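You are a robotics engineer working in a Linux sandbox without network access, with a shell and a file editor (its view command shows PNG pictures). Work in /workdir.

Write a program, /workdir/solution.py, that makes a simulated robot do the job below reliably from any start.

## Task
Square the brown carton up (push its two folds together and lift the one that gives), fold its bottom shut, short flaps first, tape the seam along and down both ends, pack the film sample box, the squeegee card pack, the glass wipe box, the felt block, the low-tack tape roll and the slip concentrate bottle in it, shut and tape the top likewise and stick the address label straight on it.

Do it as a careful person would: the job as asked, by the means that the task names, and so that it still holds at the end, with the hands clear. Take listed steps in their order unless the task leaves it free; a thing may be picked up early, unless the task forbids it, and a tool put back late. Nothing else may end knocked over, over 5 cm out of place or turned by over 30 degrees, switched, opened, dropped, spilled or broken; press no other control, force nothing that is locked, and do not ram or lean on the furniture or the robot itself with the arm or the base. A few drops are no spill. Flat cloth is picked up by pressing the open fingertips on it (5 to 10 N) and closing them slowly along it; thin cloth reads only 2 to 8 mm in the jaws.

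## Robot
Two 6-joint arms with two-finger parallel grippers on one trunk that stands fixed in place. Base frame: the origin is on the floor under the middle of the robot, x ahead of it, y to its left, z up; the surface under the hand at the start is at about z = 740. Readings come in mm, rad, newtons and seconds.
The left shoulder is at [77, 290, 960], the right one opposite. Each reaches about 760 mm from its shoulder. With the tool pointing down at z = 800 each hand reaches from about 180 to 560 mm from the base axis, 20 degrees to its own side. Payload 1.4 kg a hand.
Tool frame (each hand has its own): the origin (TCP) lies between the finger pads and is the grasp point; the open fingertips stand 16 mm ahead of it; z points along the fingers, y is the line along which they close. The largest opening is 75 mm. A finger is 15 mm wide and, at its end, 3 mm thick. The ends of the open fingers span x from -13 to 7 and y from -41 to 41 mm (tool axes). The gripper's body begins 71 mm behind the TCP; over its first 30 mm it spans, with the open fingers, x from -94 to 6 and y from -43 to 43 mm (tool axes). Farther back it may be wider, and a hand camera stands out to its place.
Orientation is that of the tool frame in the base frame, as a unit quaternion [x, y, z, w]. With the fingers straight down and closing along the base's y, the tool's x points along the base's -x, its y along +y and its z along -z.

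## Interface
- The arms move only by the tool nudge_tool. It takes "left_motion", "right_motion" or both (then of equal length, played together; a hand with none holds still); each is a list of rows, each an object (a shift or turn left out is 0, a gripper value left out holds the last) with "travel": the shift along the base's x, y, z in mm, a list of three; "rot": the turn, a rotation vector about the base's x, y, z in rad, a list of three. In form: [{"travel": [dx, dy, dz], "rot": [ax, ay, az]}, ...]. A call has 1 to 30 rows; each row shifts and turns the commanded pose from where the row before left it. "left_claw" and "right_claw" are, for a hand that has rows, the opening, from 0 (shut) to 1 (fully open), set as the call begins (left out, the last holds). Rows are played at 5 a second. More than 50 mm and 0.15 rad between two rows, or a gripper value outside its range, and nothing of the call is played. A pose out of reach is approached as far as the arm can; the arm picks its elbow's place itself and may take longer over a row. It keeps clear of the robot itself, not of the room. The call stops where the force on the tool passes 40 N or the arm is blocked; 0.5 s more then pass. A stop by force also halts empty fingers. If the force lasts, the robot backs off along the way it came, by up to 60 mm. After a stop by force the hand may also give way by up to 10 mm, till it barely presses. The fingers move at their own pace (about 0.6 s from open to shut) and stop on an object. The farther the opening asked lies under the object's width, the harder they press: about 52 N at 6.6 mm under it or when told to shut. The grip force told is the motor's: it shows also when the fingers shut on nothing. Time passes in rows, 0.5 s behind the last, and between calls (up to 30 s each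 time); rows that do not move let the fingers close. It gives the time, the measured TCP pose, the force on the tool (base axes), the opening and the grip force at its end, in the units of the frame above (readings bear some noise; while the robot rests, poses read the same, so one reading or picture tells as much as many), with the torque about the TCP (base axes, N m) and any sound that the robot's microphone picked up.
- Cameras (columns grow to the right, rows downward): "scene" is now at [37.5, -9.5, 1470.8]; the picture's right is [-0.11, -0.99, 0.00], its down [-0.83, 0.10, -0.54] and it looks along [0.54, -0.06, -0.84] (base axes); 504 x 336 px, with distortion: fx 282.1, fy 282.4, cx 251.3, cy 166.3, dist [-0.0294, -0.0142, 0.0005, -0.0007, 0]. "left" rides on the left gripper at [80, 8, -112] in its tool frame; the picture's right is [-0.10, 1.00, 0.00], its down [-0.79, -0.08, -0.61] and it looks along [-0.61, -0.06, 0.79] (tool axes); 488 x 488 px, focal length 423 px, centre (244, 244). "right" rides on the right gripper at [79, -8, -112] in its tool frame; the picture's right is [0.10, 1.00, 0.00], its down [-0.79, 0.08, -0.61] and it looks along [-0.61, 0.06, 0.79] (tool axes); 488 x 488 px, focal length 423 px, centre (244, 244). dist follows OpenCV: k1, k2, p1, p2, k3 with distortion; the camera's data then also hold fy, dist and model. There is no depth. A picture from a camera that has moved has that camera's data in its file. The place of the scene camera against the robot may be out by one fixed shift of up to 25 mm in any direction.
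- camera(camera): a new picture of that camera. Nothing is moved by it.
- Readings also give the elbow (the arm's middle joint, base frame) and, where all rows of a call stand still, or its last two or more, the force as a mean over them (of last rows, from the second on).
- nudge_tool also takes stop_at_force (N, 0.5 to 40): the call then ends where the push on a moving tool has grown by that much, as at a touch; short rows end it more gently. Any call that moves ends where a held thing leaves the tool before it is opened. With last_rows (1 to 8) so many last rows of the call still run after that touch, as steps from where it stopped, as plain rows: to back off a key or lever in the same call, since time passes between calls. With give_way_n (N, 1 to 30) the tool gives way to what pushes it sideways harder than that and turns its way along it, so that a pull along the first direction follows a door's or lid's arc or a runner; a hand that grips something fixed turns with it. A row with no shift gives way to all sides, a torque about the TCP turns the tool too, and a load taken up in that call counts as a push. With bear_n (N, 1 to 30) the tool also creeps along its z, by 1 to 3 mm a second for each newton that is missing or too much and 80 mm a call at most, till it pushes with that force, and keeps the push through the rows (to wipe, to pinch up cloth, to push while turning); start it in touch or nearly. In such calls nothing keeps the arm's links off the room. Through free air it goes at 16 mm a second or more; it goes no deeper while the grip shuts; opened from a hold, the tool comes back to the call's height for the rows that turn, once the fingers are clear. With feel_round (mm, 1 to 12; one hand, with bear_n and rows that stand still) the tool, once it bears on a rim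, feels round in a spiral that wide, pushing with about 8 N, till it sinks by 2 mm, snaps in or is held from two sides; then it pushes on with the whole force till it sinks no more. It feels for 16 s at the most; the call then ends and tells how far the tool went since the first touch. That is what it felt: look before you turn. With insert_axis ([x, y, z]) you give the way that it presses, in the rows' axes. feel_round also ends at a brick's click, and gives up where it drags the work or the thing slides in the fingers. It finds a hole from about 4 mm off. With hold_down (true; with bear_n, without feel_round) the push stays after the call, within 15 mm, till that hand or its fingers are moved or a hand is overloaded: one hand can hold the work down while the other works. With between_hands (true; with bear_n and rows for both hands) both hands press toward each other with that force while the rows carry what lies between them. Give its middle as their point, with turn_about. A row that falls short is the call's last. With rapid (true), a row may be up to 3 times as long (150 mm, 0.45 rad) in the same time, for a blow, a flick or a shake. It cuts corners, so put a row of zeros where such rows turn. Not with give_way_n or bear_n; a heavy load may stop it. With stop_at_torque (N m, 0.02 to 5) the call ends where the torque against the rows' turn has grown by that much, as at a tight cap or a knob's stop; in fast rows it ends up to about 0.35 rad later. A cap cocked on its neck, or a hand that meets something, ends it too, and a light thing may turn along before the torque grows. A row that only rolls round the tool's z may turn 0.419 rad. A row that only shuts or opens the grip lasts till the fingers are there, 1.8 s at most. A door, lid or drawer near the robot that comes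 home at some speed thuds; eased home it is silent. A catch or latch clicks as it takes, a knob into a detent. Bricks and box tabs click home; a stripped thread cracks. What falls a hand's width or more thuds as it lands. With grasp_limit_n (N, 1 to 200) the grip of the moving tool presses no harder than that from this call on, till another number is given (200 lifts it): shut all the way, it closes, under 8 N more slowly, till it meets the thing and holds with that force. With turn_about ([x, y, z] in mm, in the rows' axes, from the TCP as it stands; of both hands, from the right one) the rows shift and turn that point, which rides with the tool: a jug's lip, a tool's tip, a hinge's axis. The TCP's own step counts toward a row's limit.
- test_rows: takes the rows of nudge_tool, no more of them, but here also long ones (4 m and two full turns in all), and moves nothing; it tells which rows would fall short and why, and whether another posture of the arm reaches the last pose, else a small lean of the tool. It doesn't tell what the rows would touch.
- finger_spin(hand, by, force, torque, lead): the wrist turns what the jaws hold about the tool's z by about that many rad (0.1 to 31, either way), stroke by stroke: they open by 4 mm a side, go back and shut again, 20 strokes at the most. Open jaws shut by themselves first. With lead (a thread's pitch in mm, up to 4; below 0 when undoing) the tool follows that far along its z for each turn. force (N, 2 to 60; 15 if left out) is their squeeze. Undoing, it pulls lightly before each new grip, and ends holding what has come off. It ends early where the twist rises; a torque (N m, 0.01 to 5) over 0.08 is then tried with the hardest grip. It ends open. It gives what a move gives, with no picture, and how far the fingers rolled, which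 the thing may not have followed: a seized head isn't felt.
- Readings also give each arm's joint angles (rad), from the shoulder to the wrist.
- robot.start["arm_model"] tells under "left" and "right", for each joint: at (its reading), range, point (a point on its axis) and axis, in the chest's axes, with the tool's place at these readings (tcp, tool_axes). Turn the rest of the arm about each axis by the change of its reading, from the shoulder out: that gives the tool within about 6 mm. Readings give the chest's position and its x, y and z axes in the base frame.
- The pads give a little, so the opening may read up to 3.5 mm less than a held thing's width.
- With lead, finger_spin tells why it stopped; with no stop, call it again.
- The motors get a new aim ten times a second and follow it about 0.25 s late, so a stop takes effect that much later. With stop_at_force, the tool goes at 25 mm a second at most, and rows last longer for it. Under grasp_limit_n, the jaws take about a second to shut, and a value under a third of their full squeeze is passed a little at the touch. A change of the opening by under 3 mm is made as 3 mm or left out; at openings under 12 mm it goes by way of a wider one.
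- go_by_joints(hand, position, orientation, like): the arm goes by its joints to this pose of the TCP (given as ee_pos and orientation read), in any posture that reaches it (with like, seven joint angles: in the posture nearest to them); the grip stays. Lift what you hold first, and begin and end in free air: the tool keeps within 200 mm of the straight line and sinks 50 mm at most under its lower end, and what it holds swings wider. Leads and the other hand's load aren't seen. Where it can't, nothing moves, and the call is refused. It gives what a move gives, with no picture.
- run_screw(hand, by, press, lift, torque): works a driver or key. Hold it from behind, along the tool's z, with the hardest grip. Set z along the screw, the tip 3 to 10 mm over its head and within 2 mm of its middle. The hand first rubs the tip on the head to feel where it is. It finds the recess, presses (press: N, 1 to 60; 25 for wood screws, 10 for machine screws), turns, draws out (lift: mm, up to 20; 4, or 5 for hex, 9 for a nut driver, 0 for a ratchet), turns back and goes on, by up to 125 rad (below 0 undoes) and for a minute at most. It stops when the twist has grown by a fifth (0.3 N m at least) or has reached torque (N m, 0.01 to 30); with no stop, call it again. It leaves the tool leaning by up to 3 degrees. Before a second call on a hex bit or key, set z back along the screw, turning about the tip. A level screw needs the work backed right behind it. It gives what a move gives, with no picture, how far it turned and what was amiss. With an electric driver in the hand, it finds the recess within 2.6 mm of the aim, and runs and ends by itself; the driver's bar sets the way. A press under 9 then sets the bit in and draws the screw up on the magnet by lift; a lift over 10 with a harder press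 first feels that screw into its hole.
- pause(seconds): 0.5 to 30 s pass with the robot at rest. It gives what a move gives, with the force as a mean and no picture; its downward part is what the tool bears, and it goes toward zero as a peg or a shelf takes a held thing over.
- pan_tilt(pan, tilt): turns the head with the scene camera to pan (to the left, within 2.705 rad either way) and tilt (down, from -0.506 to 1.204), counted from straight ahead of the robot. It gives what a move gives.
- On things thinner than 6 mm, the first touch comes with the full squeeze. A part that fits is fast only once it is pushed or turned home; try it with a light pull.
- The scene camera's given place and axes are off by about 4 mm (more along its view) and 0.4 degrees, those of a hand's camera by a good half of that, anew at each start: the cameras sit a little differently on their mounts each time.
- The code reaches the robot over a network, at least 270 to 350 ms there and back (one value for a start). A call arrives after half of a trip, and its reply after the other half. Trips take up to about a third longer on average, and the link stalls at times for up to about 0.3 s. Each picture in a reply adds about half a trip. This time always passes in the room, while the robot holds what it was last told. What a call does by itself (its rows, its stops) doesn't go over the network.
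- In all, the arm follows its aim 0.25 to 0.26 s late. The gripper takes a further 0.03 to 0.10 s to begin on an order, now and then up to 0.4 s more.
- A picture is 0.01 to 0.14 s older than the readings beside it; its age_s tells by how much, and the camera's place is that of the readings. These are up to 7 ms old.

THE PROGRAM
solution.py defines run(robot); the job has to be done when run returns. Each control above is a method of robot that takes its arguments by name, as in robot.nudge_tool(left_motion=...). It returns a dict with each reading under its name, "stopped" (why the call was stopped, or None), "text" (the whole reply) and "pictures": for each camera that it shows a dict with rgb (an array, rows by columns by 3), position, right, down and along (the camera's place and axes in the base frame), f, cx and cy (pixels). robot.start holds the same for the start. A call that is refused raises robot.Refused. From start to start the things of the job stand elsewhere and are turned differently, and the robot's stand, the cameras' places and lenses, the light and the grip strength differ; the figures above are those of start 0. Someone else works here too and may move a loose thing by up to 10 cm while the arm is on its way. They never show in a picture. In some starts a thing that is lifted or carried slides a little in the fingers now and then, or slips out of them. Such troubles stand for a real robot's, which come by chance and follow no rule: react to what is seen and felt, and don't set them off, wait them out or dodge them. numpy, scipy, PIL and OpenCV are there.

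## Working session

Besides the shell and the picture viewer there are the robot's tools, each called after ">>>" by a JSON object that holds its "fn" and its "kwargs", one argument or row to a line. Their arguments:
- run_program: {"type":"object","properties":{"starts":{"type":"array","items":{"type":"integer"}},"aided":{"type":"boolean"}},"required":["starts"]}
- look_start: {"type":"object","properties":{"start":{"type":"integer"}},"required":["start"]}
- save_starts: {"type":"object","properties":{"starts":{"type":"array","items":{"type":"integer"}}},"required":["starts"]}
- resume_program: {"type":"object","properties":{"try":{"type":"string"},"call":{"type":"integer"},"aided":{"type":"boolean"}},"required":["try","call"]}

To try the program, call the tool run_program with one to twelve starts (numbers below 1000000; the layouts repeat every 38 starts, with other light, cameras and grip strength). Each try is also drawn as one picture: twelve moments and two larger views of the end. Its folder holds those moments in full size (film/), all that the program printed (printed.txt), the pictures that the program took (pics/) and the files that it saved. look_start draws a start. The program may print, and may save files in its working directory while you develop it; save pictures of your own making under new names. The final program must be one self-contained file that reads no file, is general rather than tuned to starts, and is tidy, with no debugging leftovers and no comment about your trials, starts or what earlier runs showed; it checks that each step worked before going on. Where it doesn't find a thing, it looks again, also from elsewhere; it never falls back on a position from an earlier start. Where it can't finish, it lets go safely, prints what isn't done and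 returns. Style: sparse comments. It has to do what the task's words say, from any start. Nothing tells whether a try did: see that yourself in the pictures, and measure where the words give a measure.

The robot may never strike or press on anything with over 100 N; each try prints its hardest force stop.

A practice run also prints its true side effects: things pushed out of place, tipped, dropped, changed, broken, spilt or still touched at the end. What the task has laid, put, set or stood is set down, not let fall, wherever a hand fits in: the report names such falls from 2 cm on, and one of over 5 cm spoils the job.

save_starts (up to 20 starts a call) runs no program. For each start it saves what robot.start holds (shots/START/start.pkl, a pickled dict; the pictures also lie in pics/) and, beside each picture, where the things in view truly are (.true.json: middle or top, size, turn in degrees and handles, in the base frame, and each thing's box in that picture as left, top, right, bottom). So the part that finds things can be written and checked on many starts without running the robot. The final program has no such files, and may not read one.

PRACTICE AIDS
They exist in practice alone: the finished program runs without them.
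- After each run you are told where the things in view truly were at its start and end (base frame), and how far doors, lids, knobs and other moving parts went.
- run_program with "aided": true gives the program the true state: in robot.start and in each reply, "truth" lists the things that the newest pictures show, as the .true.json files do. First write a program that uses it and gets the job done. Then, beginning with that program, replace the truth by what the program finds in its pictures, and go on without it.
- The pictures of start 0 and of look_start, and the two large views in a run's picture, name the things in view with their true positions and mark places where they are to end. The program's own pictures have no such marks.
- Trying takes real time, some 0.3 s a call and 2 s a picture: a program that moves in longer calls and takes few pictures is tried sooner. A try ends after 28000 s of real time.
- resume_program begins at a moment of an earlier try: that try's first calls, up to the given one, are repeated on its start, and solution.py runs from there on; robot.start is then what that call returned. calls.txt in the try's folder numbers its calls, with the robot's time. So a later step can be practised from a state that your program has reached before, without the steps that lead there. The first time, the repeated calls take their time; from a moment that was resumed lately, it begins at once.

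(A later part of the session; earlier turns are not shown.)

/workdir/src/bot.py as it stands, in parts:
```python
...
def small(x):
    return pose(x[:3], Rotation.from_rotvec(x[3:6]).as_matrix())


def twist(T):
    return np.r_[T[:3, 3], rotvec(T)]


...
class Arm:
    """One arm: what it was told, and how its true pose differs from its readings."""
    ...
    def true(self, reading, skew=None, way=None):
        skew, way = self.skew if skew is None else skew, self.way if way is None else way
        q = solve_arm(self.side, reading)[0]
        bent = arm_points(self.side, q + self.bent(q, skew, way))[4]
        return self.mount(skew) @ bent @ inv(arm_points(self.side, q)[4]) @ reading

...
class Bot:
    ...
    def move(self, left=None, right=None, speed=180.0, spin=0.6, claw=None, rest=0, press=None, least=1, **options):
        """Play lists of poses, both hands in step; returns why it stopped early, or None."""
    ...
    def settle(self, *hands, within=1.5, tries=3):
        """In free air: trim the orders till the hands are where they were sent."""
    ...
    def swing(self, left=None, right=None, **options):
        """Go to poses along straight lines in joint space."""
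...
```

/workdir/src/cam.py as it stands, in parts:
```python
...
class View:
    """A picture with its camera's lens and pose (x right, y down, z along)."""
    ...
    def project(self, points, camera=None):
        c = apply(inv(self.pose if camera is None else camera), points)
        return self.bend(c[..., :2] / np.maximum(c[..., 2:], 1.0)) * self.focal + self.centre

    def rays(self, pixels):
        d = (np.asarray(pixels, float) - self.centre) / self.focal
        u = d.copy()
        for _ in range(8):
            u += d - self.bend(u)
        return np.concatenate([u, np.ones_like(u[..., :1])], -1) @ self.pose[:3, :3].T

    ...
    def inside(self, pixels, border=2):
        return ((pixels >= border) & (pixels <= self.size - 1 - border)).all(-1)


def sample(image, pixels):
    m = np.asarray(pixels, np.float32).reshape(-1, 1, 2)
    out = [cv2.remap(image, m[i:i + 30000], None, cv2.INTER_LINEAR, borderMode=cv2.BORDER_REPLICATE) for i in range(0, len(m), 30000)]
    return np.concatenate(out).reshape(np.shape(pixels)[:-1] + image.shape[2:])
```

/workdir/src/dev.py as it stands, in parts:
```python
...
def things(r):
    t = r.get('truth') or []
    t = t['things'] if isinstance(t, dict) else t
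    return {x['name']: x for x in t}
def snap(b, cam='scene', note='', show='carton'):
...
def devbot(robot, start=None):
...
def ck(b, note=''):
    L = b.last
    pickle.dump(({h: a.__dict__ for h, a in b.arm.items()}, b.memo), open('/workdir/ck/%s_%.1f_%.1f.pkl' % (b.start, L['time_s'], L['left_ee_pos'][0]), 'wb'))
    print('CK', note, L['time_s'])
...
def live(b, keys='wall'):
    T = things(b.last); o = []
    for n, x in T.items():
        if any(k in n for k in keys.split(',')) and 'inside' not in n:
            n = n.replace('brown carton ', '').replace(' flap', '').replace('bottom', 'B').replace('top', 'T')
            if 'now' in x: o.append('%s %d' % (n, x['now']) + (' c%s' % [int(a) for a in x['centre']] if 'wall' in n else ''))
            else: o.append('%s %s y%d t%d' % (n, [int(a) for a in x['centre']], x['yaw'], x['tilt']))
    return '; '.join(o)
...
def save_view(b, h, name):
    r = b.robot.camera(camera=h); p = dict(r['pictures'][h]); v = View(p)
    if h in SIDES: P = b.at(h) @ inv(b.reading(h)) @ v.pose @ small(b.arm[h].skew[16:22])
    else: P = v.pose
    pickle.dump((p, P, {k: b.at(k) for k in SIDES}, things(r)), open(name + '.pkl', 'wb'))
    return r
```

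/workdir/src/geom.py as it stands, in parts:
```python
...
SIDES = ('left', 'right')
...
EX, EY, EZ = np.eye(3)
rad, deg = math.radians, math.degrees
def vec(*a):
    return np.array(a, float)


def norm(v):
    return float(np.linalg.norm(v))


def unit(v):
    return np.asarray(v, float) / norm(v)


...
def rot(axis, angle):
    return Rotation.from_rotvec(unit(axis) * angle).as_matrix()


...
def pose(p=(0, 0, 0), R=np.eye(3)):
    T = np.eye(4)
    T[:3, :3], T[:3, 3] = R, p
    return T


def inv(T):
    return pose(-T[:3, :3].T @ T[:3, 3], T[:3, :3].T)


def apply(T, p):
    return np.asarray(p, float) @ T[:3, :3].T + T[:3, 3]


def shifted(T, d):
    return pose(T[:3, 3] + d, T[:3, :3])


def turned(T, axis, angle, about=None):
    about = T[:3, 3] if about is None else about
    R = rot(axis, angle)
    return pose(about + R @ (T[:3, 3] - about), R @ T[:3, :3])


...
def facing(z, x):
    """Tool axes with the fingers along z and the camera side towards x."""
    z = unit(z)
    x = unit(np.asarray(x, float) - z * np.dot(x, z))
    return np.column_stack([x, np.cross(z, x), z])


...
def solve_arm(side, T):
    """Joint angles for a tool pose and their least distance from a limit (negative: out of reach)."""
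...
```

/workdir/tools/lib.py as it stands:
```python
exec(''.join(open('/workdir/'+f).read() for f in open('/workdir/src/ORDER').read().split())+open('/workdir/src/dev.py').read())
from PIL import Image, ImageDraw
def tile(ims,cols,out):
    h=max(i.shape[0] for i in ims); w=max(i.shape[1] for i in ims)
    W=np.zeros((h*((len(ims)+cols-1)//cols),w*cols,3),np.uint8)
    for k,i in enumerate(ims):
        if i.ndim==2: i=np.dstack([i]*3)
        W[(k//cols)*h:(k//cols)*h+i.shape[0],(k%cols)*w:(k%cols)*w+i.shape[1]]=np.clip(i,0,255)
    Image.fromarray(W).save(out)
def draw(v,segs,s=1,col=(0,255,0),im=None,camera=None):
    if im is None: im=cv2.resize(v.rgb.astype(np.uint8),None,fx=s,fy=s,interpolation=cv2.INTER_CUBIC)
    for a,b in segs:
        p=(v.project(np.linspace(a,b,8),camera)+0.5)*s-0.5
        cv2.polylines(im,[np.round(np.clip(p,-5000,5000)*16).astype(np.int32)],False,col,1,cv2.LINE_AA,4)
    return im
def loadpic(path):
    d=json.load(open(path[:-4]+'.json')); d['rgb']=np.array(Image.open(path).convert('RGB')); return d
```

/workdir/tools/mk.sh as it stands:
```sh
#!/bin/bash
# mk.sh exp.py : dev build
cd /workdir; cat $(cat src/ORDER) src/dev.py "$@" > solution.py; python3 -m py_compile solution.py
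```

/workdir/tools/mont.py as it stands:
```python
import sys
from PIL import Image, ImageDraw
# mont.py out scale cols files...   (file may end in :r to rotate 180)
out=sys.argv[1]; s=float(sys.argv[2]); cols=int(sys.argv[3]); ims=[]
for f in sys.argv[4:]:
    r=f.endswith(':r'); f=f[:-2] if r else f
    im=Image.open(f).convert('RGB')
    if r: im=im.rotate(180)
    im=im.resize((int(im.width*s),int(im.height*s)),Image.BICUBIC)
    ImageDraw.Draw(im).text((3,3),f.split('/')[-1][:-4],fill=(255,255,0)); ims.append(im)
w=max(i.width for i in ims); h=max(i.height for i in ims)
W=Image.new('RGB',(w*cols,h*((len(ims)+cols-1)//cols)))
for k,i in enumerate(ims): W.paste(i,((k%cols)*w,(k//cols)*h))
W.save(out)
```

>>> {"fn": "run_program", "kwargs": {
  "starts": [15],
  "aided": true
}}

```text
start 15: the program ran to its end; ended at 25 s after 10 calls; force stops 0; side effects: none; picture: runs/013_start15/film.png
truly, at the start (base frame, mm): brown carton middle [445.0, 35.0, 742.0], turned -90.0 degrees; film sample box middle [599.0, 401.0, 758.0], turned -113.0 degrees; brown carton inside top [400.0, 35.0, 818.0], turned -90.0 degrees; squeegee card pack middle [481.0, 327.0, 749.0], turned 11.0 degrees; glass wipe box middle [629.0, 127.0, 754.0], turned 49.0 degrees; felt block middle [365.0, 252.0, 752.0], turned 155.0 degrees; low-tack tape roll middle [314.0, 398.0, 749.0], turned 112.0 degrees; slip concentrate bottle middle [697.0, 279.0, 775.0], turned -142.0 degrees; brown carton left bottom flap middle [360.0, 70.0, 748.0], turned to 0.0 degrees (shut 90.0, open 0.0); brown carton back bottom flap middle [356.0, -115.0, 751.0], turned to 0.0 degrees (shut 90.0, open 0.0); brown carton front bottom flap middle [356.0, 35.0, 742.0], turned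 to 0.0 degrees (shut 90.0, open 0.0); brown carton left wall middle [445.0, 70.0, 748.0], turned to 2.0 degrees (shut 90.0, open 0.0); brown carton back wall middle [445.0, -115.0, 751.0], turned to 178.0 degrees (shut 90.0, open 0.0); brown carton left top flap middle [530.0, 70.0, 748.0], turned to 0.0 degrees (shut 90.0, open 0.0); brown carton front top flap middle [534.0, 35.0, 742.0], turned to 0.0 degrees (shut 90.0, open 0.0); brown carton back top flap middle [534.0, -115.0, 751.0], turned to 0.0 degrees (shut 90.0, open 0.0)
truly, at the end (base frame, mm): brown carton middle [445.0, 35.0, 742.0], turned -90.0 degrees; film sample box middle [599.0, 401.0, 758.0], turned -113.0 degrees; brown carton inside top [400.0, 35.0, 818.0], turned -90.0 degrees; squeegee card pack middle [481.0, 327.0, 749.0], turned 11.0 degrees; glass wipe box middle [629.0, 127.0, 754.0], turned 49.0 degrees; felt block middle [365.0, 252.0, 752.0], turned 155.0 degrees; low-tack tape roll middle [314.0, 398.0, 749.0], turned 112.0 degrees; slip concentrate bottle middle [697.0, 279.0, 775.0], turned -142.0 degrees; address label middle [630.0, -285.0, 815.0], turned -90.0 degrees; red tape gun middle [481.0, -381.0, 769.0], turned 0.0 degrees; brown carton right bottom flap middle [360.0, -150.0, 744.0], turned to -0.0 degrees (shut 90.0, open 0.0); brown carton right wall middle [445.0, -150.0, 744.0], turned to 2.0 degrees (shut 90.0, open 0.0); label feeder middle [656.0, -285.0, 777.0], turned -90.0 degrees; brown carton back bottom flap middle [356.0, -115.0, 751.0], turned to 0.0 degrees (shut 90.0, open 0.0); brown carton right top flap middle [530.0, -150.0, 744.0], turned to -0.0 degrees (shut 90.0, open 0.0); brown carton back wall middle [445.0, -115.0, 751.0], turned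 to 178.0 degrees (shut 90.0, open 0.0)
truly, parts that move: brown carton left bottom flap turns from 90 (shut) to 0 (open) degrees: 0 at the start, 0 to 0 on the way, 0 at the end; brown carton back bottom flap turns from 90 (shut) to 0 (open) degrees: 0 at the start, 0 to 0 on the way, 0 at the end; brown carton front bottom flap turns from 90 (shut) to 0 (open) degrees: 0 at the start, 0 to 0 on the way, 0 at the end; brown carton left wall turns from 90 (shut) to 0 (open) degrees: 2 at the start, 2 to 2 on the way, 2 at the end; brown carton back wall turns from 90 (shut) to 0 (open) degrees: 178 at the start, 178 to 178 on the way, 178 at the end; brown carton left top flap turns from 90 (shut) to 0 (open) degrees: 0 at the start, 0 to 0 on the way, 0 at the end; brown carton front top flap turns from 90 (shut) to 0 (open) degrees: 0 at the start, 0 to 0 on the way, 0 at the end; brown carton back top flap turns from 90 (shut) to 0 (open) degrees: 0 at the start, 0 to 0 on the way, 0 at the end
  !! margin right -0.67 [-0.19, 1.24, 0.23, 2.19, 1.7, -0.06]
[{'name': 'red tape gun', 'centre': [469.0, -396.0, 769.0], 'size': [307.0, 125.0, 58.0], 'yaw': 2.0, 'tilt': 0, 'foot_top_z': [740.0, 798.0], 'handles': [[376.0, -417.0, 769.0]]}]
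0 [ 577.4 -395.8  852. ] -1.4412641873406367
1 [ 397.4 -395.8  852. ] -0.13027071006375213
2 [ 551.1 -440.7  833.6] 0.34570914738968783
  !! margin right -0.67 [-0.19, 1.24, 0.23, 2.19, 1.7, -0.06]
3 [ 551.4 -351.3  833.8] 0.5453841633348075
4 [ 381.1 -440.7  833.6] 0.19032415118301982
5 [ 615.2 -395.8  826.9] -2.26442772254635
```

```bash
cd /workdir; python3 tools/mont.py v/a.png 1.5 2 runs/013_start15/pics/00[1-9]_right.png runs/013_start15/pics/01*_right.png 2>&1 | tail -1; ls runs/013_start15/pics
```

```text
000_left.json
000_left.png
000_right.json
000_right.png
000_scene.json
000_scene.png
002_right.json
002_right.png
005_right.json
005_right.png
009_right.json
009_right.png
013_right.json
013_right.png
```

View /workdir/v/a.png

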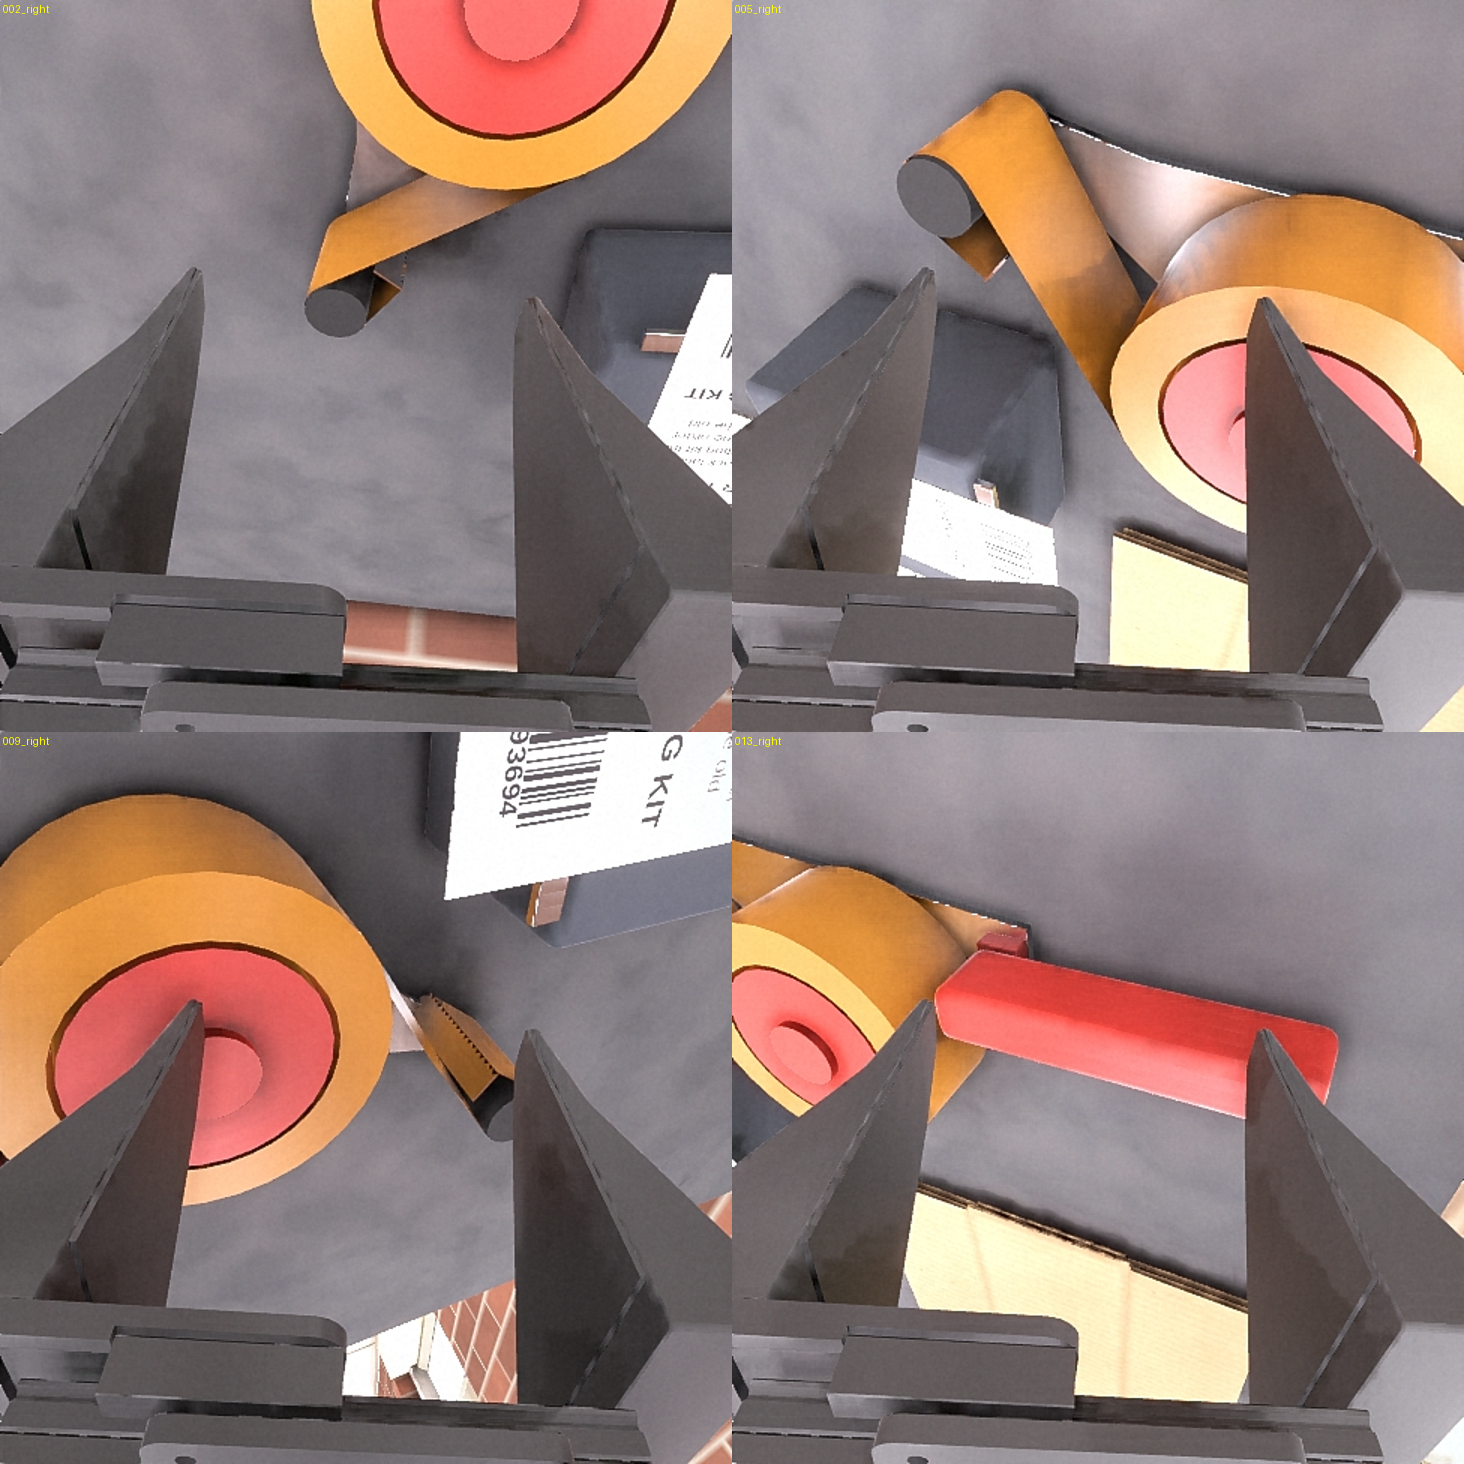

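```bash
cd /workdir; cat >> tools/lib.py <<'E'
def loadview(f):
    p,P,at,T=pickle.load(open(f,'rb')); v=View(p); v.pose=P; v.at=at; v.T=T; return v
def ortho(v,F,xr,yr,s=3):
    """picture rectified on the plane z=0 of F; x up, y left"""
    X,Y=np.meshgrid(np.arange(xr[1],xr[0],-1/s),np.arange(yr[1],yr[0],-1/s),indexing='ij')
    p=v.project(apply(F,np.stack([X,Y,0*X],-1))); im=sample(v.rgb,p); im[~v.inside(p,0)]=0
    im=np.ascontiguousarray(im.astype(np.uint8))
    for x in range(int(math.ceil(xr[0]/20))*20,int(xr[1]),20):
        r=int((xr[1]-x)*s); im[r,::4]=(0,255,0); cv2.putText(im,str(x),(2,r),0,0.35,(0,255,255))
    for y in range(int(math.ceil(yr[0]/20))*20,int(yr[1]),20):
        c=min(int((yr[1]-y)*s),im.shape[1]-1); im[::4,c]=(0,255,0); cv2.putText(im,str(y),(c,10),0,0.35,(0,255,255))
    return im
def tri(obs):
    A=np.zeros((3,3));B=np.zeros(3)
    for v,p in obs:
        d=unit(v.rays(np.array(p,float))); M=np.eye(3)-np.outer(d,d); A+=M; B+=M@v.pose[:3,3]
    x=np.linalg.solve(A,B); return x,[round(norm(v.project(x)-p),1) for v,p in obs]
E
cat > /tmp/a.py <<'E'
exec(open('/workdir/tools/lib.py').read())
V=[loadview(f'runs/013_start15/v{k}.pkl') for k in (0,3,4,5)]
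G=pose((469,-396,0),rot(EZ,rad(2)))
P=lambda k,x,y:(V[k],(vec(x-732*(k%2),y-732*(k//2))+0.5)/1.5-0.5)
for n,o in dict(roller=[P(0,335,313),P(1,933,196)],hub=[P(0,521,10),P(2,211,1077),P(3,801,1057)],blade=[P(0,402,289),P(1,992,279),P(2,496,1074)],bladefoot=[P(0,408,226),P(2,430,993)]).items():
    x,e=tri(o); print(n,apply(inv(G),x),e)
tile([ortho(V[k],shifted(G,(0,0,z)),(-170,170),(-75,75),3) for k,z in ((0,793),(1,793),(2,793),(3,785))],4,'v/a.png')
E
python3 /tmp/a.py
```

```text
roller [143.6 -51.  798.1] [6.6, 9.1]
hub [ 49.3  16.7 796.1] [22.8, 13.2, 11.3]
blade [140.5 -21.1 788.7] [11.1, 17.3, 11.6]
bladefoot [155.3 -29.9 724.3] [3.1, 3.2]
```

View /workdir/v/a.png

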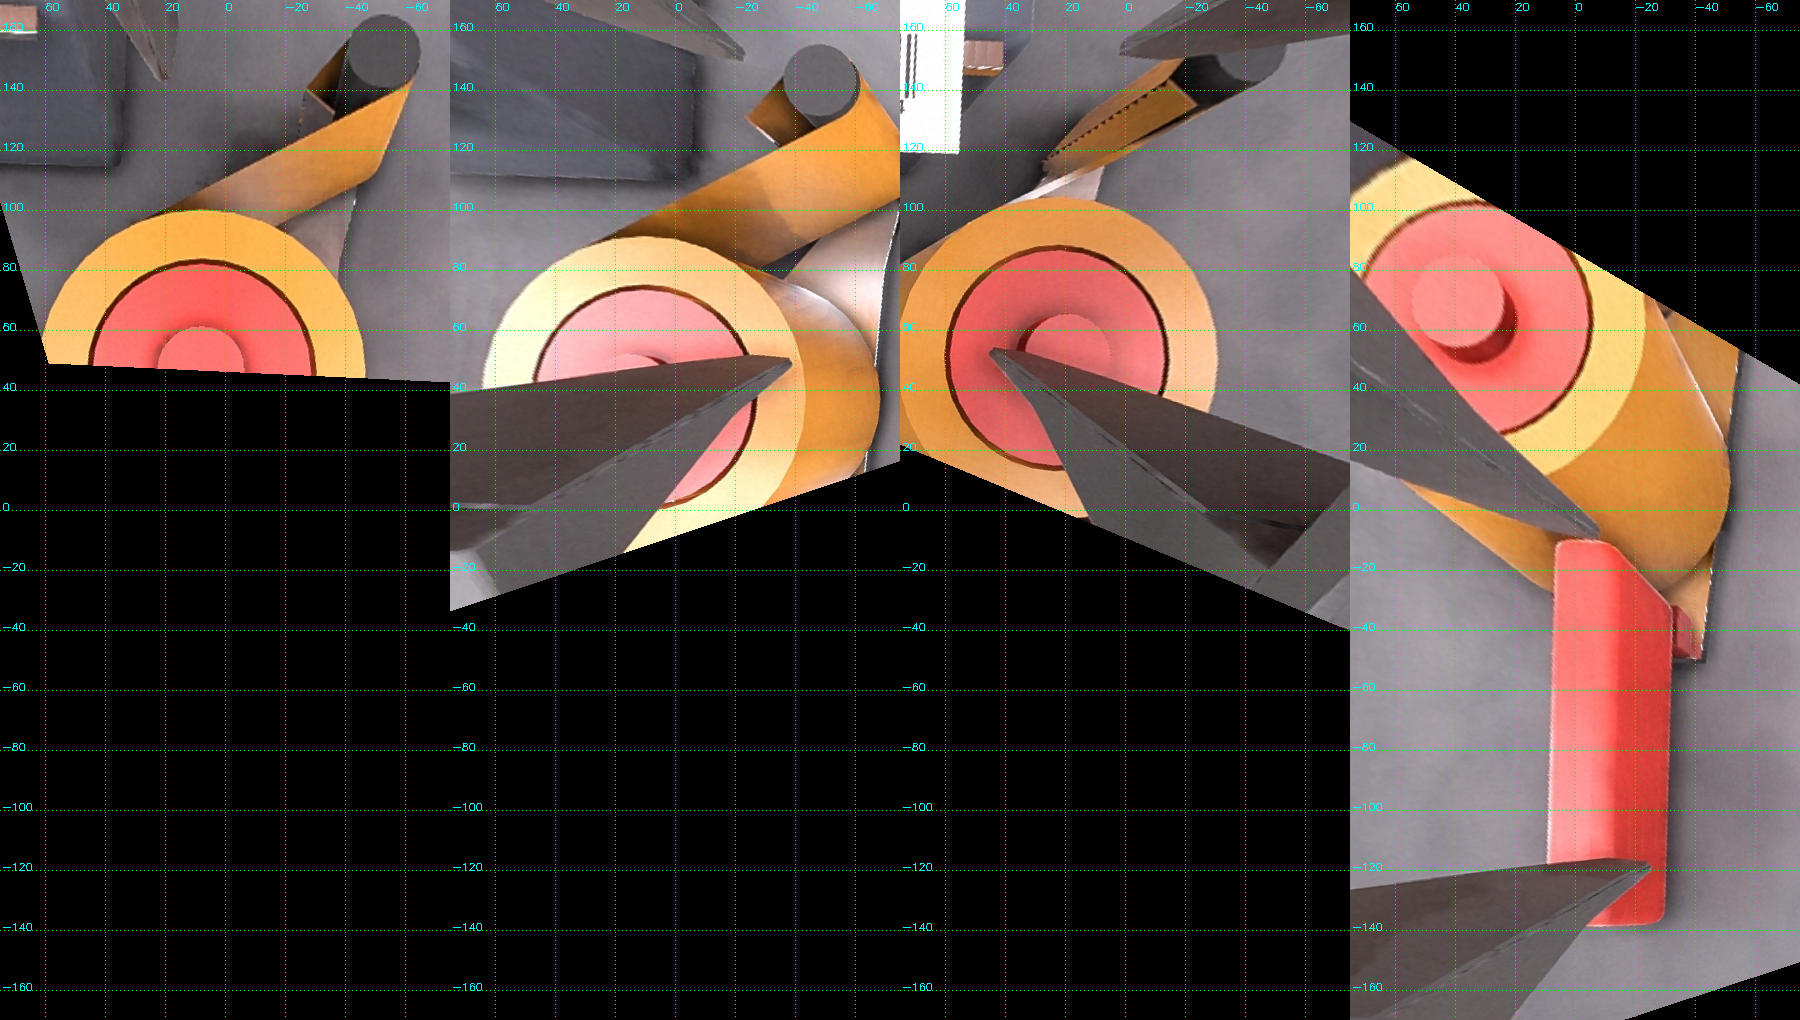

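```bash
cd /workdir; ls /tmp/*.py; cat > /tmp/b.py <<'E'
exec(open('/workdir/tools/lib.py').read())
R=pickle.load(open('v/calres.pkl','rb')); S=pickle.load(open('v/skew.pkl','rb'))
print(set(r['run'] for r in R))
for h in SIDES:
    sk=S['15',h]; print(h,np.degrees(sk[:10]),sk[10:13],np.degrees(sk[13:16]),sk[16:19],np.degrees(sk[19:]))
    E=[]
    for r in R:
        if r['run']!='006_start15' or r['h']!=h: continue
        L=r['last']; rd=pose(L[h+'_ee_pos'],Rotation.from_quat(L[h+'_orientation']).as_matrix())
        a=Arm(h,rd); a.skew=sk
        P=a.true(rd)@inv(rd)@r['cam']@small(sk[16:22])
        d=twist(inv(P)@r['true']); E.append(np.r_[d[:3],np.degrees(d[3:]),np.degrees(solve_arm(h,rd)[0])])
    print(np.array(E)[::2])
E
python3 /tmp/b.py; cat runs/013_start15/calls.txt | cut -c1-200
```

```text
/tmp/a.py
/tmp/b.py
/tmp/c.py
/tmp/fitcal.py
{'006_start2', '006_start15', '006_start20'}
left [-0.3  0.2 -0.1  0.1 -0.9 -3.  -0.  -0.1  0.  -0.5] [ 4.  -3.1 -0.9] [-0.1 -1.   0. ] [1.2 0.4 2.9] [-0.1  0.2  0.2]
[[  -0.9   -0.8   -0.     0.     0.3    0.    16.1   26.6   95.2   61.8   66.1  -47.8]
 [  -0.4   -2.2    0.6   -0.3    0.2   -0.2   30.9   24.3   77.8   79.4  100.   -46.2]
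 [  -1.2    0.9   -0.2   -0.     0.     0.2   36.2   39.    68.6   70.4   88.    -8.8]
 [   1.2   -0.8   -0.    -0.1   -0.     0.    35.7    5.9  114.8   45.9   83.    -3.1]
 [  -0.7    0.7   -0.7    0.2   -0.     0.1   26.9   12.7  116.5   37.    64.4   19.8]
 [  -1.2    0.3   -0.8    0.3    0.1    0.1   23.9   20.1  113.6   32.1   49.9   43.5]
 [  -1.7   -1.     1.3   -0.4    0.2   -0.1   49.2   20.1   76.3   60.2   75.7   96.7]
 [   0.9   -0.8    0.7    0.1    0.1    0.2   15.6   12.7  141.8  -12.2   40.5   98.3]
 [   0.3    0.5    0.8   -0.1   -0.1    0.    40.5   13.8  138.3  -19.7   77.9  104. ]
 [  -0.3    2.7   -1.     0.1    0.1   -0.5   55.6   38.8   70.1   79.1  103.    49.3]
 [  -0.    -1.     0.8    0.1   -0.1    0.3    5.1   47.1   81.8   70.9   25.    37.8]
 [   0.4   -1.4   -1.     0.1    0.    -0.2   60.6   15.4  129.1    5.7  133.   -74.2]
 [  -0.1    0.     0.4    0.1   -0.    -0.    59.4    5.6  107.4   44.5  124.1  -85.4]
 [  -1.5   -0.2    0.7    0.1    0.2   -0.    38.1   23.2   68.    76.4  108.3  -84.4]
 [  -0.4    1.5    0.9    0.4   -0.    -0.2   45.    31.8   63.6   73.6  110.3 -105.5]]
right [-0.2 -0.5 -0.1  1.2 -1.5 -0.3 -0.  -0.1 -0.1 -0.5] [10.3 -3.9 -0.8] [ 0.2 -0.3 -0. ] [ 0.7 -0.6  1.3] [-0.3 -0.1 -0.1]
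[[ -0.7  -0.9   0.6  -0.2   0.1   0.  -13.8   6.1 132.7  55.   31.5  16.2]
 [  0.5   0.1  -0.7   0.   -0.3   0.   27.4  15.2 111.   42.7  81.9   5.2]
 [ -2.6  -0.3  -2.4   0.1   0.3   0.4  26.2  -0.8 113.4  57.8  93.9 -36.5]
 [  2.1   0.9   1.7   0.1  -0.3   0.1  34.   -0.6 105.4  61.9 107.1 -61.2]
 [ -0.9  -2.6  -1.4  -0.2   0.1   0.4  35.8  -8.6 119.2  49.3 117.1 -68.5]
 [ -1.1  -2.7  -1.4  -0.3   0.1   0.2  38.1  -2.6 125.9  32.3 117.9 -70.2]
 [  0.4   0.7   0.7   0.2  -0.1  -0.   49.7  -4.3 127.   42.  114.4 -30. ]
 [  2.    1.4   0.4  -0.1  -0.2  -0.1  53.3  31.2  90.8  65.7 125.8   0.4]
 [  1.    0.2   0.5   0.3  -0.2   0.2  59.6  30.8  92.5  60.6 141.4 -43. ]
 [ -1.3   2.2   0.7   0.1   0.1  -0.   49.3  28.4  80.2  60.3 128.8 -87.3]
 [ -1.8   1.2  -0.5  -0.1   0.    0.1  29.   36.3  74.6  77.3  78.5  25.4]
 [  0.5  -0.6  -1.1   0.   -0.1  -0.4  52.3  24.9  92.8  55.8  99.8  90.8]
 [  0.6  -1.2   0.6   0.   -0.1  -0.1  18.3  19.4  91.6  56.6  52.9  84.5]
 [ -1.6   0.1   2.1   0.2   0.2  -0.    2.6  19.1 106.9  40.5  33.3 110.7]
 [  0.1   1.4   1.1   0.    0.1  -0.   40.7  -9.9 152.8  -9.5  86.3 108.1]]
1 3.3 s nudge_tool
2 3.6 s camera
3 8.7 s nudge_tool
4 9.0 s camera
5 13.0 s nudge_tool
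6 16.7 s nudge_tool
7 17.0 s camera
8 21.0 s nudge_tool
9 24.6 s nudge_tool
10 24.9 s camera
```

```bash
cd /workdir; cat > /tmp/a.py <<'E'
exec(open('/workdir/tools/lib.py').read())
V=[loadview(f'runs/013_start15/v{k}.pkl') for k in (0,3,4,5)]
for v in V: print([(x['centre'],x['yaw'],x['tilt']) for n,x in v.T.items() if 'gun' in n], v.at['right'][:3,3], solve_arm('right',v.at['right'])[0].round(2).tolist())
E
python3 /tmp/a.py
```

```text
[([469.0, -396.0, 769.0], 2.0, 0)] [ 558.6 -418.4  880.4] [-0.19, 1.25, 0.24, 1.49, 1.67, -0.07]
[([469.0, -396.0, 769.0], 2.0, 0)] [ 550.3 -439.5  829.5] [-0.26, 0.7, 1.54, 0.55, 1.36, -1.72]
[([481.0, -381.0, 769.0], 0.0, 0)] [ 549.6 -351.8  829.7] [-0.18, 0.63, 1.67, 0.43, 1.61, 1.5]
[([481.0, -381.0, 769.0], 0.0, 0)] [ 380.4 -439.2  831.8] [-0.42, 0.17, 2.33, 0.32, 1.31, -1.86]
```

View /workdir/runs/013_start15/film.png

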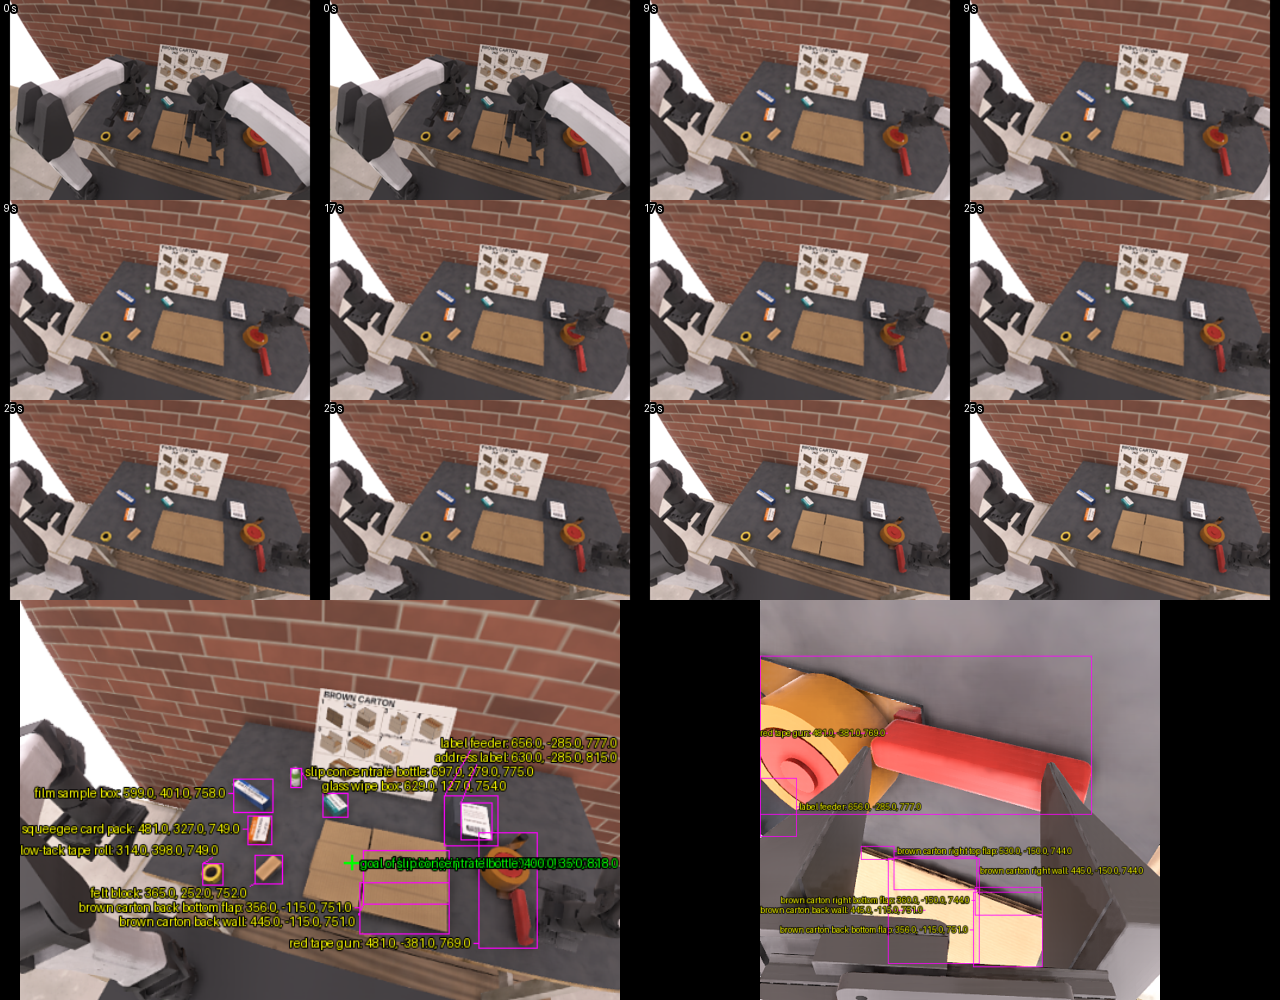

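```bash
cd /workdir; cat > /tmp/a.py <<'E'
exec(open('/workdir/tools/lib.py').read())
V=[loadview(f'runs/013_start15/v{k}.pkl') for k in (0,3,4,5)]
for v in V:
    g=[x for n,x in v.T.items() if 'gun' in n][0]; v.pose=inv(pose((*g['centre'][:2],0),rot(EZ,rad(g['yaw']))))@v.pose
P=lambda k,x,y:(V[k],(vec(x-732*(k%2),y-732*(k//2))+0.5)/1.5-0.5)
for n,o in dict(hub=[P(2,211,1077),P(3,801,1057)],blade=[P(1,992,279),P(2,496,1074)]).items():
    x,e=tri(o); print(n,x,e)
tile([ortho(V[k],pose((0,0,z)),(-170,170),(-75,75),2.5) for k,z in ((1,793),(2,793),(3,785),(3,742))],4,'v/a.png')
E
python3 /tmp/a.py
```

```text
hub [ 38.5  11.3 797.7] [0.5, 0.3]
blade [130.1 -23.6 792.8] [2.6, 2.4]
```

View /workdir/v/a.png

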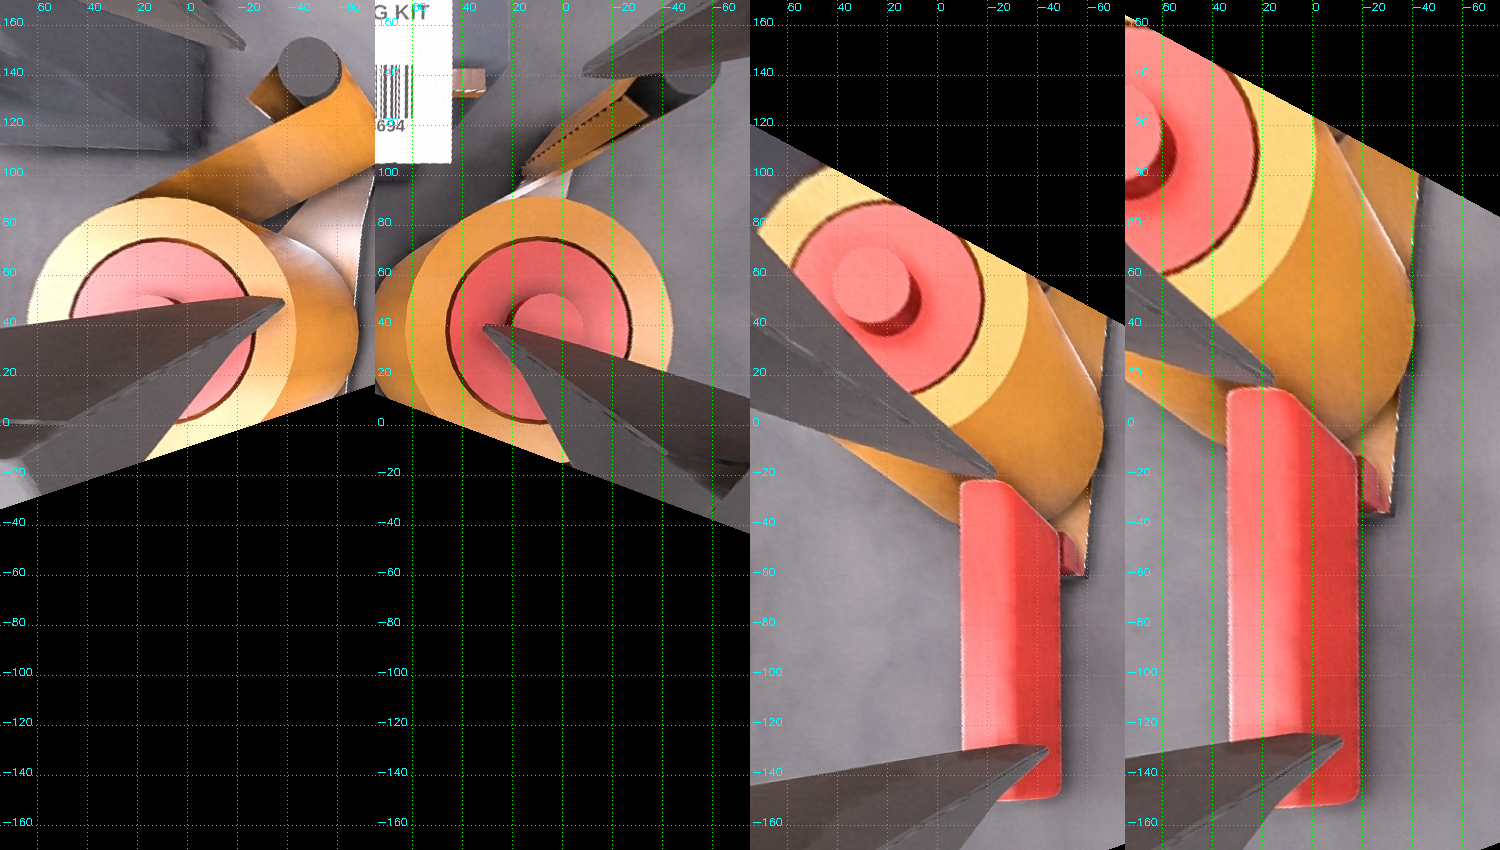

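```bash
cd /workdir
cat > /tmp/a.py <<'E'
exec(open('/workdir/tools/lib.py').read())
ims=[]
for s in (0,4,15,21,33,9):
    S=pickle.load(open(f'shots/{s}/start.pkl','rb')); v=View(S['pictures']['scene'])
    X,Y=np.meshgrid(np.arange(1000,0,-2.5),np.arange(800,-800,-2.5),indexing='ij')
    p=v.project(np.stack([X,Y,0*X+740],-1)); im=sample(v.rgb,p); im[~v.inside(p,0)]=0; im=np.ascontiguousarray(im.astype(np.uint8))
    for x in range(0,1000,200): im[min(399,int((1000-x)/2.5)),::6]=(0,255,0)
    for y in range(-600,800,200): im[::6,int((800-y)/2.5)]=(0,255,0)
    cv2.putText(im,str(s),(5,20),0,0.7,(255,255,0),2); ims.append(im)
tile(ims,2,'v/a.png')
E
python3 /tmp/a.py
cat > /tmp/b.py <<'E'
exec(open('/workdir/tools/lib.py').read())
def grasp(tau,gx):  # tool in gun frame (gun z=0 at mid tape)
    return pose((gx,-19,-6),facing([math.sin(tau),0,-math.cos(tau)],EX))
def gun(B,s,z,lam):
    # B: box frame (x travel, z up, origin top centre)
    x=vec(-math.sin(lam),0,-math.cos(lam)); y=vec(-math.cos(lam),0,math.sin(lam)); R=np.column_stack([x,y,np.cross(x,y)])
    return B@pose(vec(s,0,z)-R@vec(142,-50,0),R)
path=[(-126,-50,-25),(-126,12,-20),(0,12,10),(126,12,40),(126,-50,50),(126,-50,30)]
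for tau in (0,15,30):
  for yaw in (90,110,130):
    print('tau',tau,'yaw',yaw)
    for X in (350,400,450,500):
        o=[]
        for Y in (50,0,-50,-100,-150):
            m=min(solve_arm('right',gun(pose((X,Y,top),rot(EZ,rad(yaw))),s,z,rad(l))@grasp(rad(tau),-60))[1] for s,z,l in path for top in (848,923))
            o.append('%5.2f'%m)
        print('  ',X,' '.join(o))
E
python3 /tmp/b.py
```

```text
tau 0 yaw 90
   350 -0.60 -0.21 -0.10 -0.07  0.02
   400 -0.70 -0.30  0.05  0.08  0.16
   450 -0.83 -0.43  0.24  0.26  0.28
   500 -1.00 -0.60 -0.23  0.31  0.32
tau 0 yaw 110
   350  0.25  0.23  0.25  0.27  0.29
   400  0.30  0.30  0.30  0.32  0.34
   450  0.29  0.36  0.37  0.38  0.39
   500 -0.16  0.45  0.45  0.47  0.43
tau 0 yaw 130
   350  0.38  0.37  0.33  0.23  0.13
   400  0.46  0.45  0.33  0.23  0.13
   450  0.57  0.47  0.35  0.24  0.15
   500  0.63  0.50  0.38  0.28  0.18
tau 15 yaw 90
   350 -1.78 -1.24 -0.74 -0.29  0.16
   400 -1.61 -1.09 -0.62 -0.21  0.22
   450 -1.57 -1.08 -0.64 -0.27  0.29
   500 -1.64 -1.17 -0.75 -0.39  0.24
tau 15 yaw 110
   350 -0.49  0.06  0.25  0.26  0.27
   400 -0.48  0.10  0.33  0.35  0.37
   450 -0.52 -0.17  0.42  0.44  0.48
   500 -0.61 -0.26  0.50  0.53  0.58
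tau 15 yaw 130
   350  0.43  0.42  0.42  0.41  0.39
   400  0.52  0.53  0.53  0.52  0.43
   450  0.62  0.63  0.65  0.55  0.46
   500  0.59  0.61  0.58  0.49  0.30
tau 30 yaw 90
   350 -2.58 -2.03 -1.52 -1.05 -0.61
   400 -2.62 -2.07 -1.55 -1.07 -0.62
   450 -2.67 -2.11 -1.59 -1.11 -0.66
   500 -2.75 -2.19 -1.66 -1.18 -0.76
tau 30 yaw 110
   350 -1.39 -0.93 -0.51 -0.15  0.30
   400 -1.30 -0.84 -0.45  0.15  0.33
   450 -1.26 -0.83 -0.46  0.09  0.39
   500 -1.31 -0.90 -0.52 -0.19  0.46
tau 30 yaw 130
   350 -0.32  0.36  0.36  0.35  0.35
   400 -0.27  0.42  0.43  0.43  0.33
   450 -0.27  0.27  0.17 -0.18 -0.31
   500 -0.38 -0.38 -0.42 -0.49 -0.62
```

View /workdir/v/a.png

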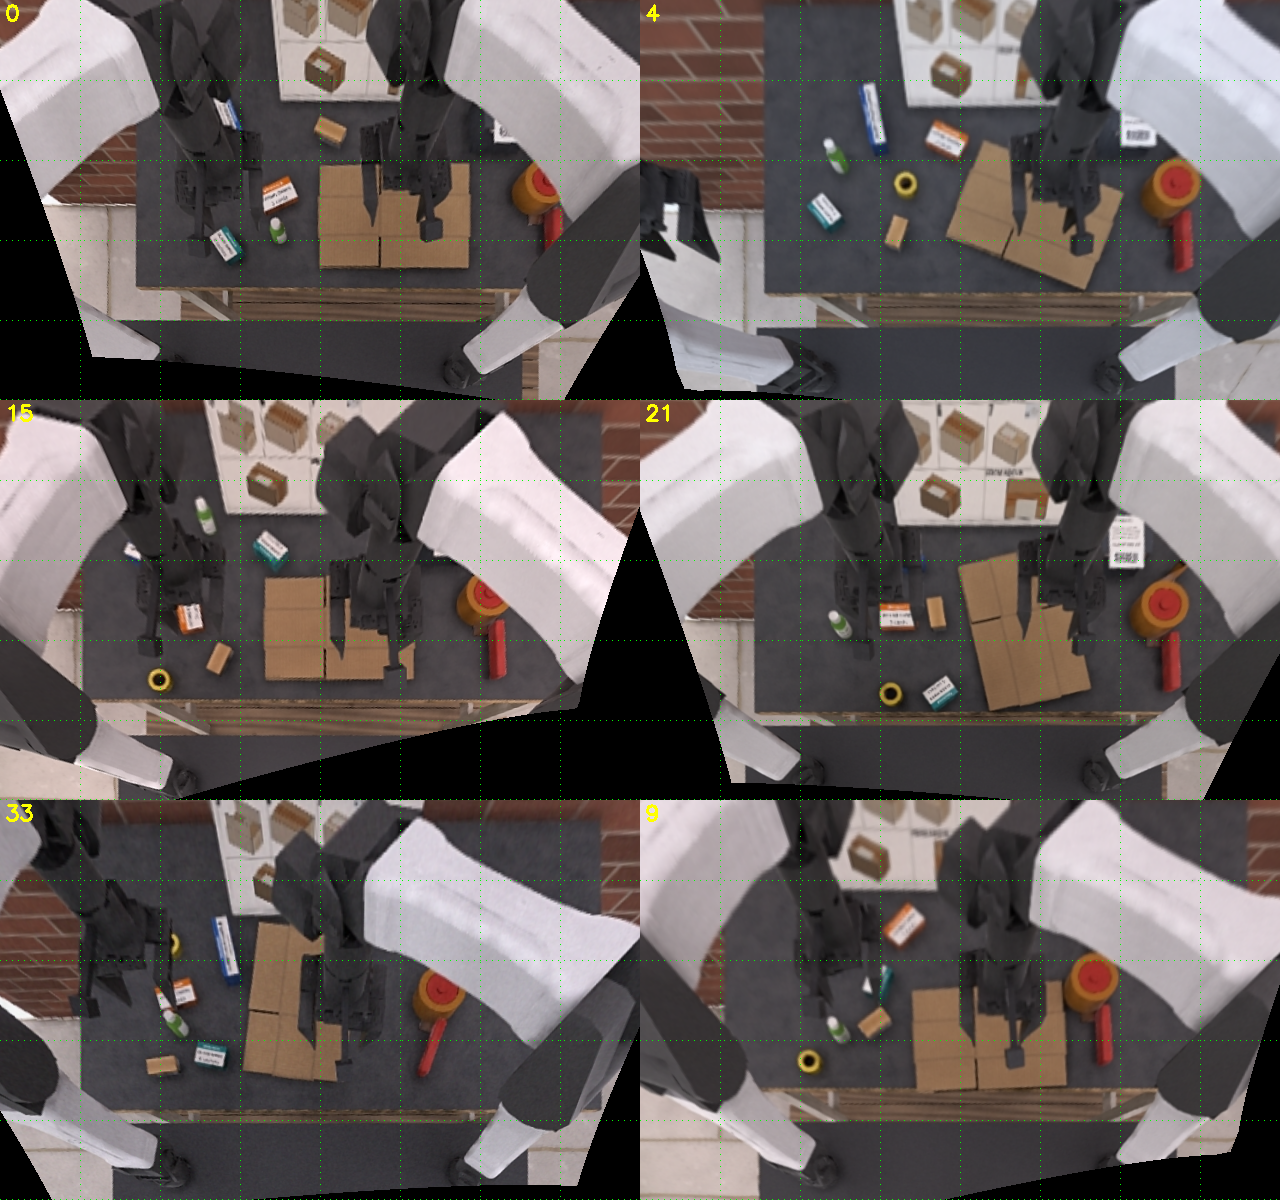

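```bash
cd /workdir; cat >> src/dev.py <<'E'
def gun_true(r):
    g = [x for n, x in things(r).items() if 'gun' in n]
    return pose(g[0]['centre'], rot(EZ, rad(g[0]['yaw']))) if g else None
E
cat > exp/g2.py <<'E'
def run(robot):
    b=devbot(robot,15)
    D=facing(-EZ,-EX)
    b.swing(right=pose((390,-420,870),D),left=pose((200,480,1000),D),claw={'right':55,'left':0})
    b.move(right=pose((400,-420,850),D),rest=20)
    r=snap(b,'right',show='gun'); G=gun_true(r)
    N=pose((-68,-19,-6),facing(-EZ,-EX))
    b.move(right=shifted(G@N,(0,0,55))); b.settle('right')
    r=snap(b,'right',show='gun'); G=gun_true(r)
    b.move(right=shifted(G@N,(0,0,55))); b.settle('right')
    b.move(right=G@N,speed=80); b.settle('right',within=2,tries=1)
    b.move(claw={'right':0},rest=5); print(b.last['text'])
    snap(b,'right',show='gun')
    b.move(right=shifted(G@N,(0,0,40)),speed=50,rest=5); print(b.last['text'])
    snap(b,'right',show='gun')
    b.arm['right'].load=(3.5,apply(inv(N),(20,0,0)))
    G2=turned(G,EZ,rad(50),apply(G,(38,9,0))); G2=shifted(G2,(-50,-30,0))
    b.move(right=shifted(G2@N,(0,0,30)),speed=100,rest=2)
    snap(b,'right',show='gun')
    b.move(right=G2@N,speed=40); b.arm['right'].load=(0,np.zeros(3)); b.move(right=G2@N,rest=2); print(live(b,'gun'))
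    b.move(claw={'right':55},rest=3); print(live(b,'gun'))
    b.move(right=shifted(G2@N,(0,0,70)))
    r=snap(b,'right',show='gun'); G2=gun_true(r)
    Fl=pose((-50,-19,-6),facing(-EZ,EX))
    b.swing(right=shifted(G2@Fl,(0,0,70))); b.settle('right')
    snap(b,'right',show='gun')
    b.move(right=G2@Fl,speed=80); b.settle('right',within=2,tries=1)
    b.move(claw={'right':0},rest=5)
    b.arm['right'].load=(3.5,apply(inv(Fl),(20,0,0)))
    b.move(right=shifted(G2@Fl,(0,0,60)),speed=60,rest=3); print(b.last['text'])
    snap(b,'right',show='gun'); snap(b,show='gun')
    b.memo['Fl']=Fl
    ck(b,'gun')
E
tools/mk.sh exp/g2.py
```

```text
(no output)
```

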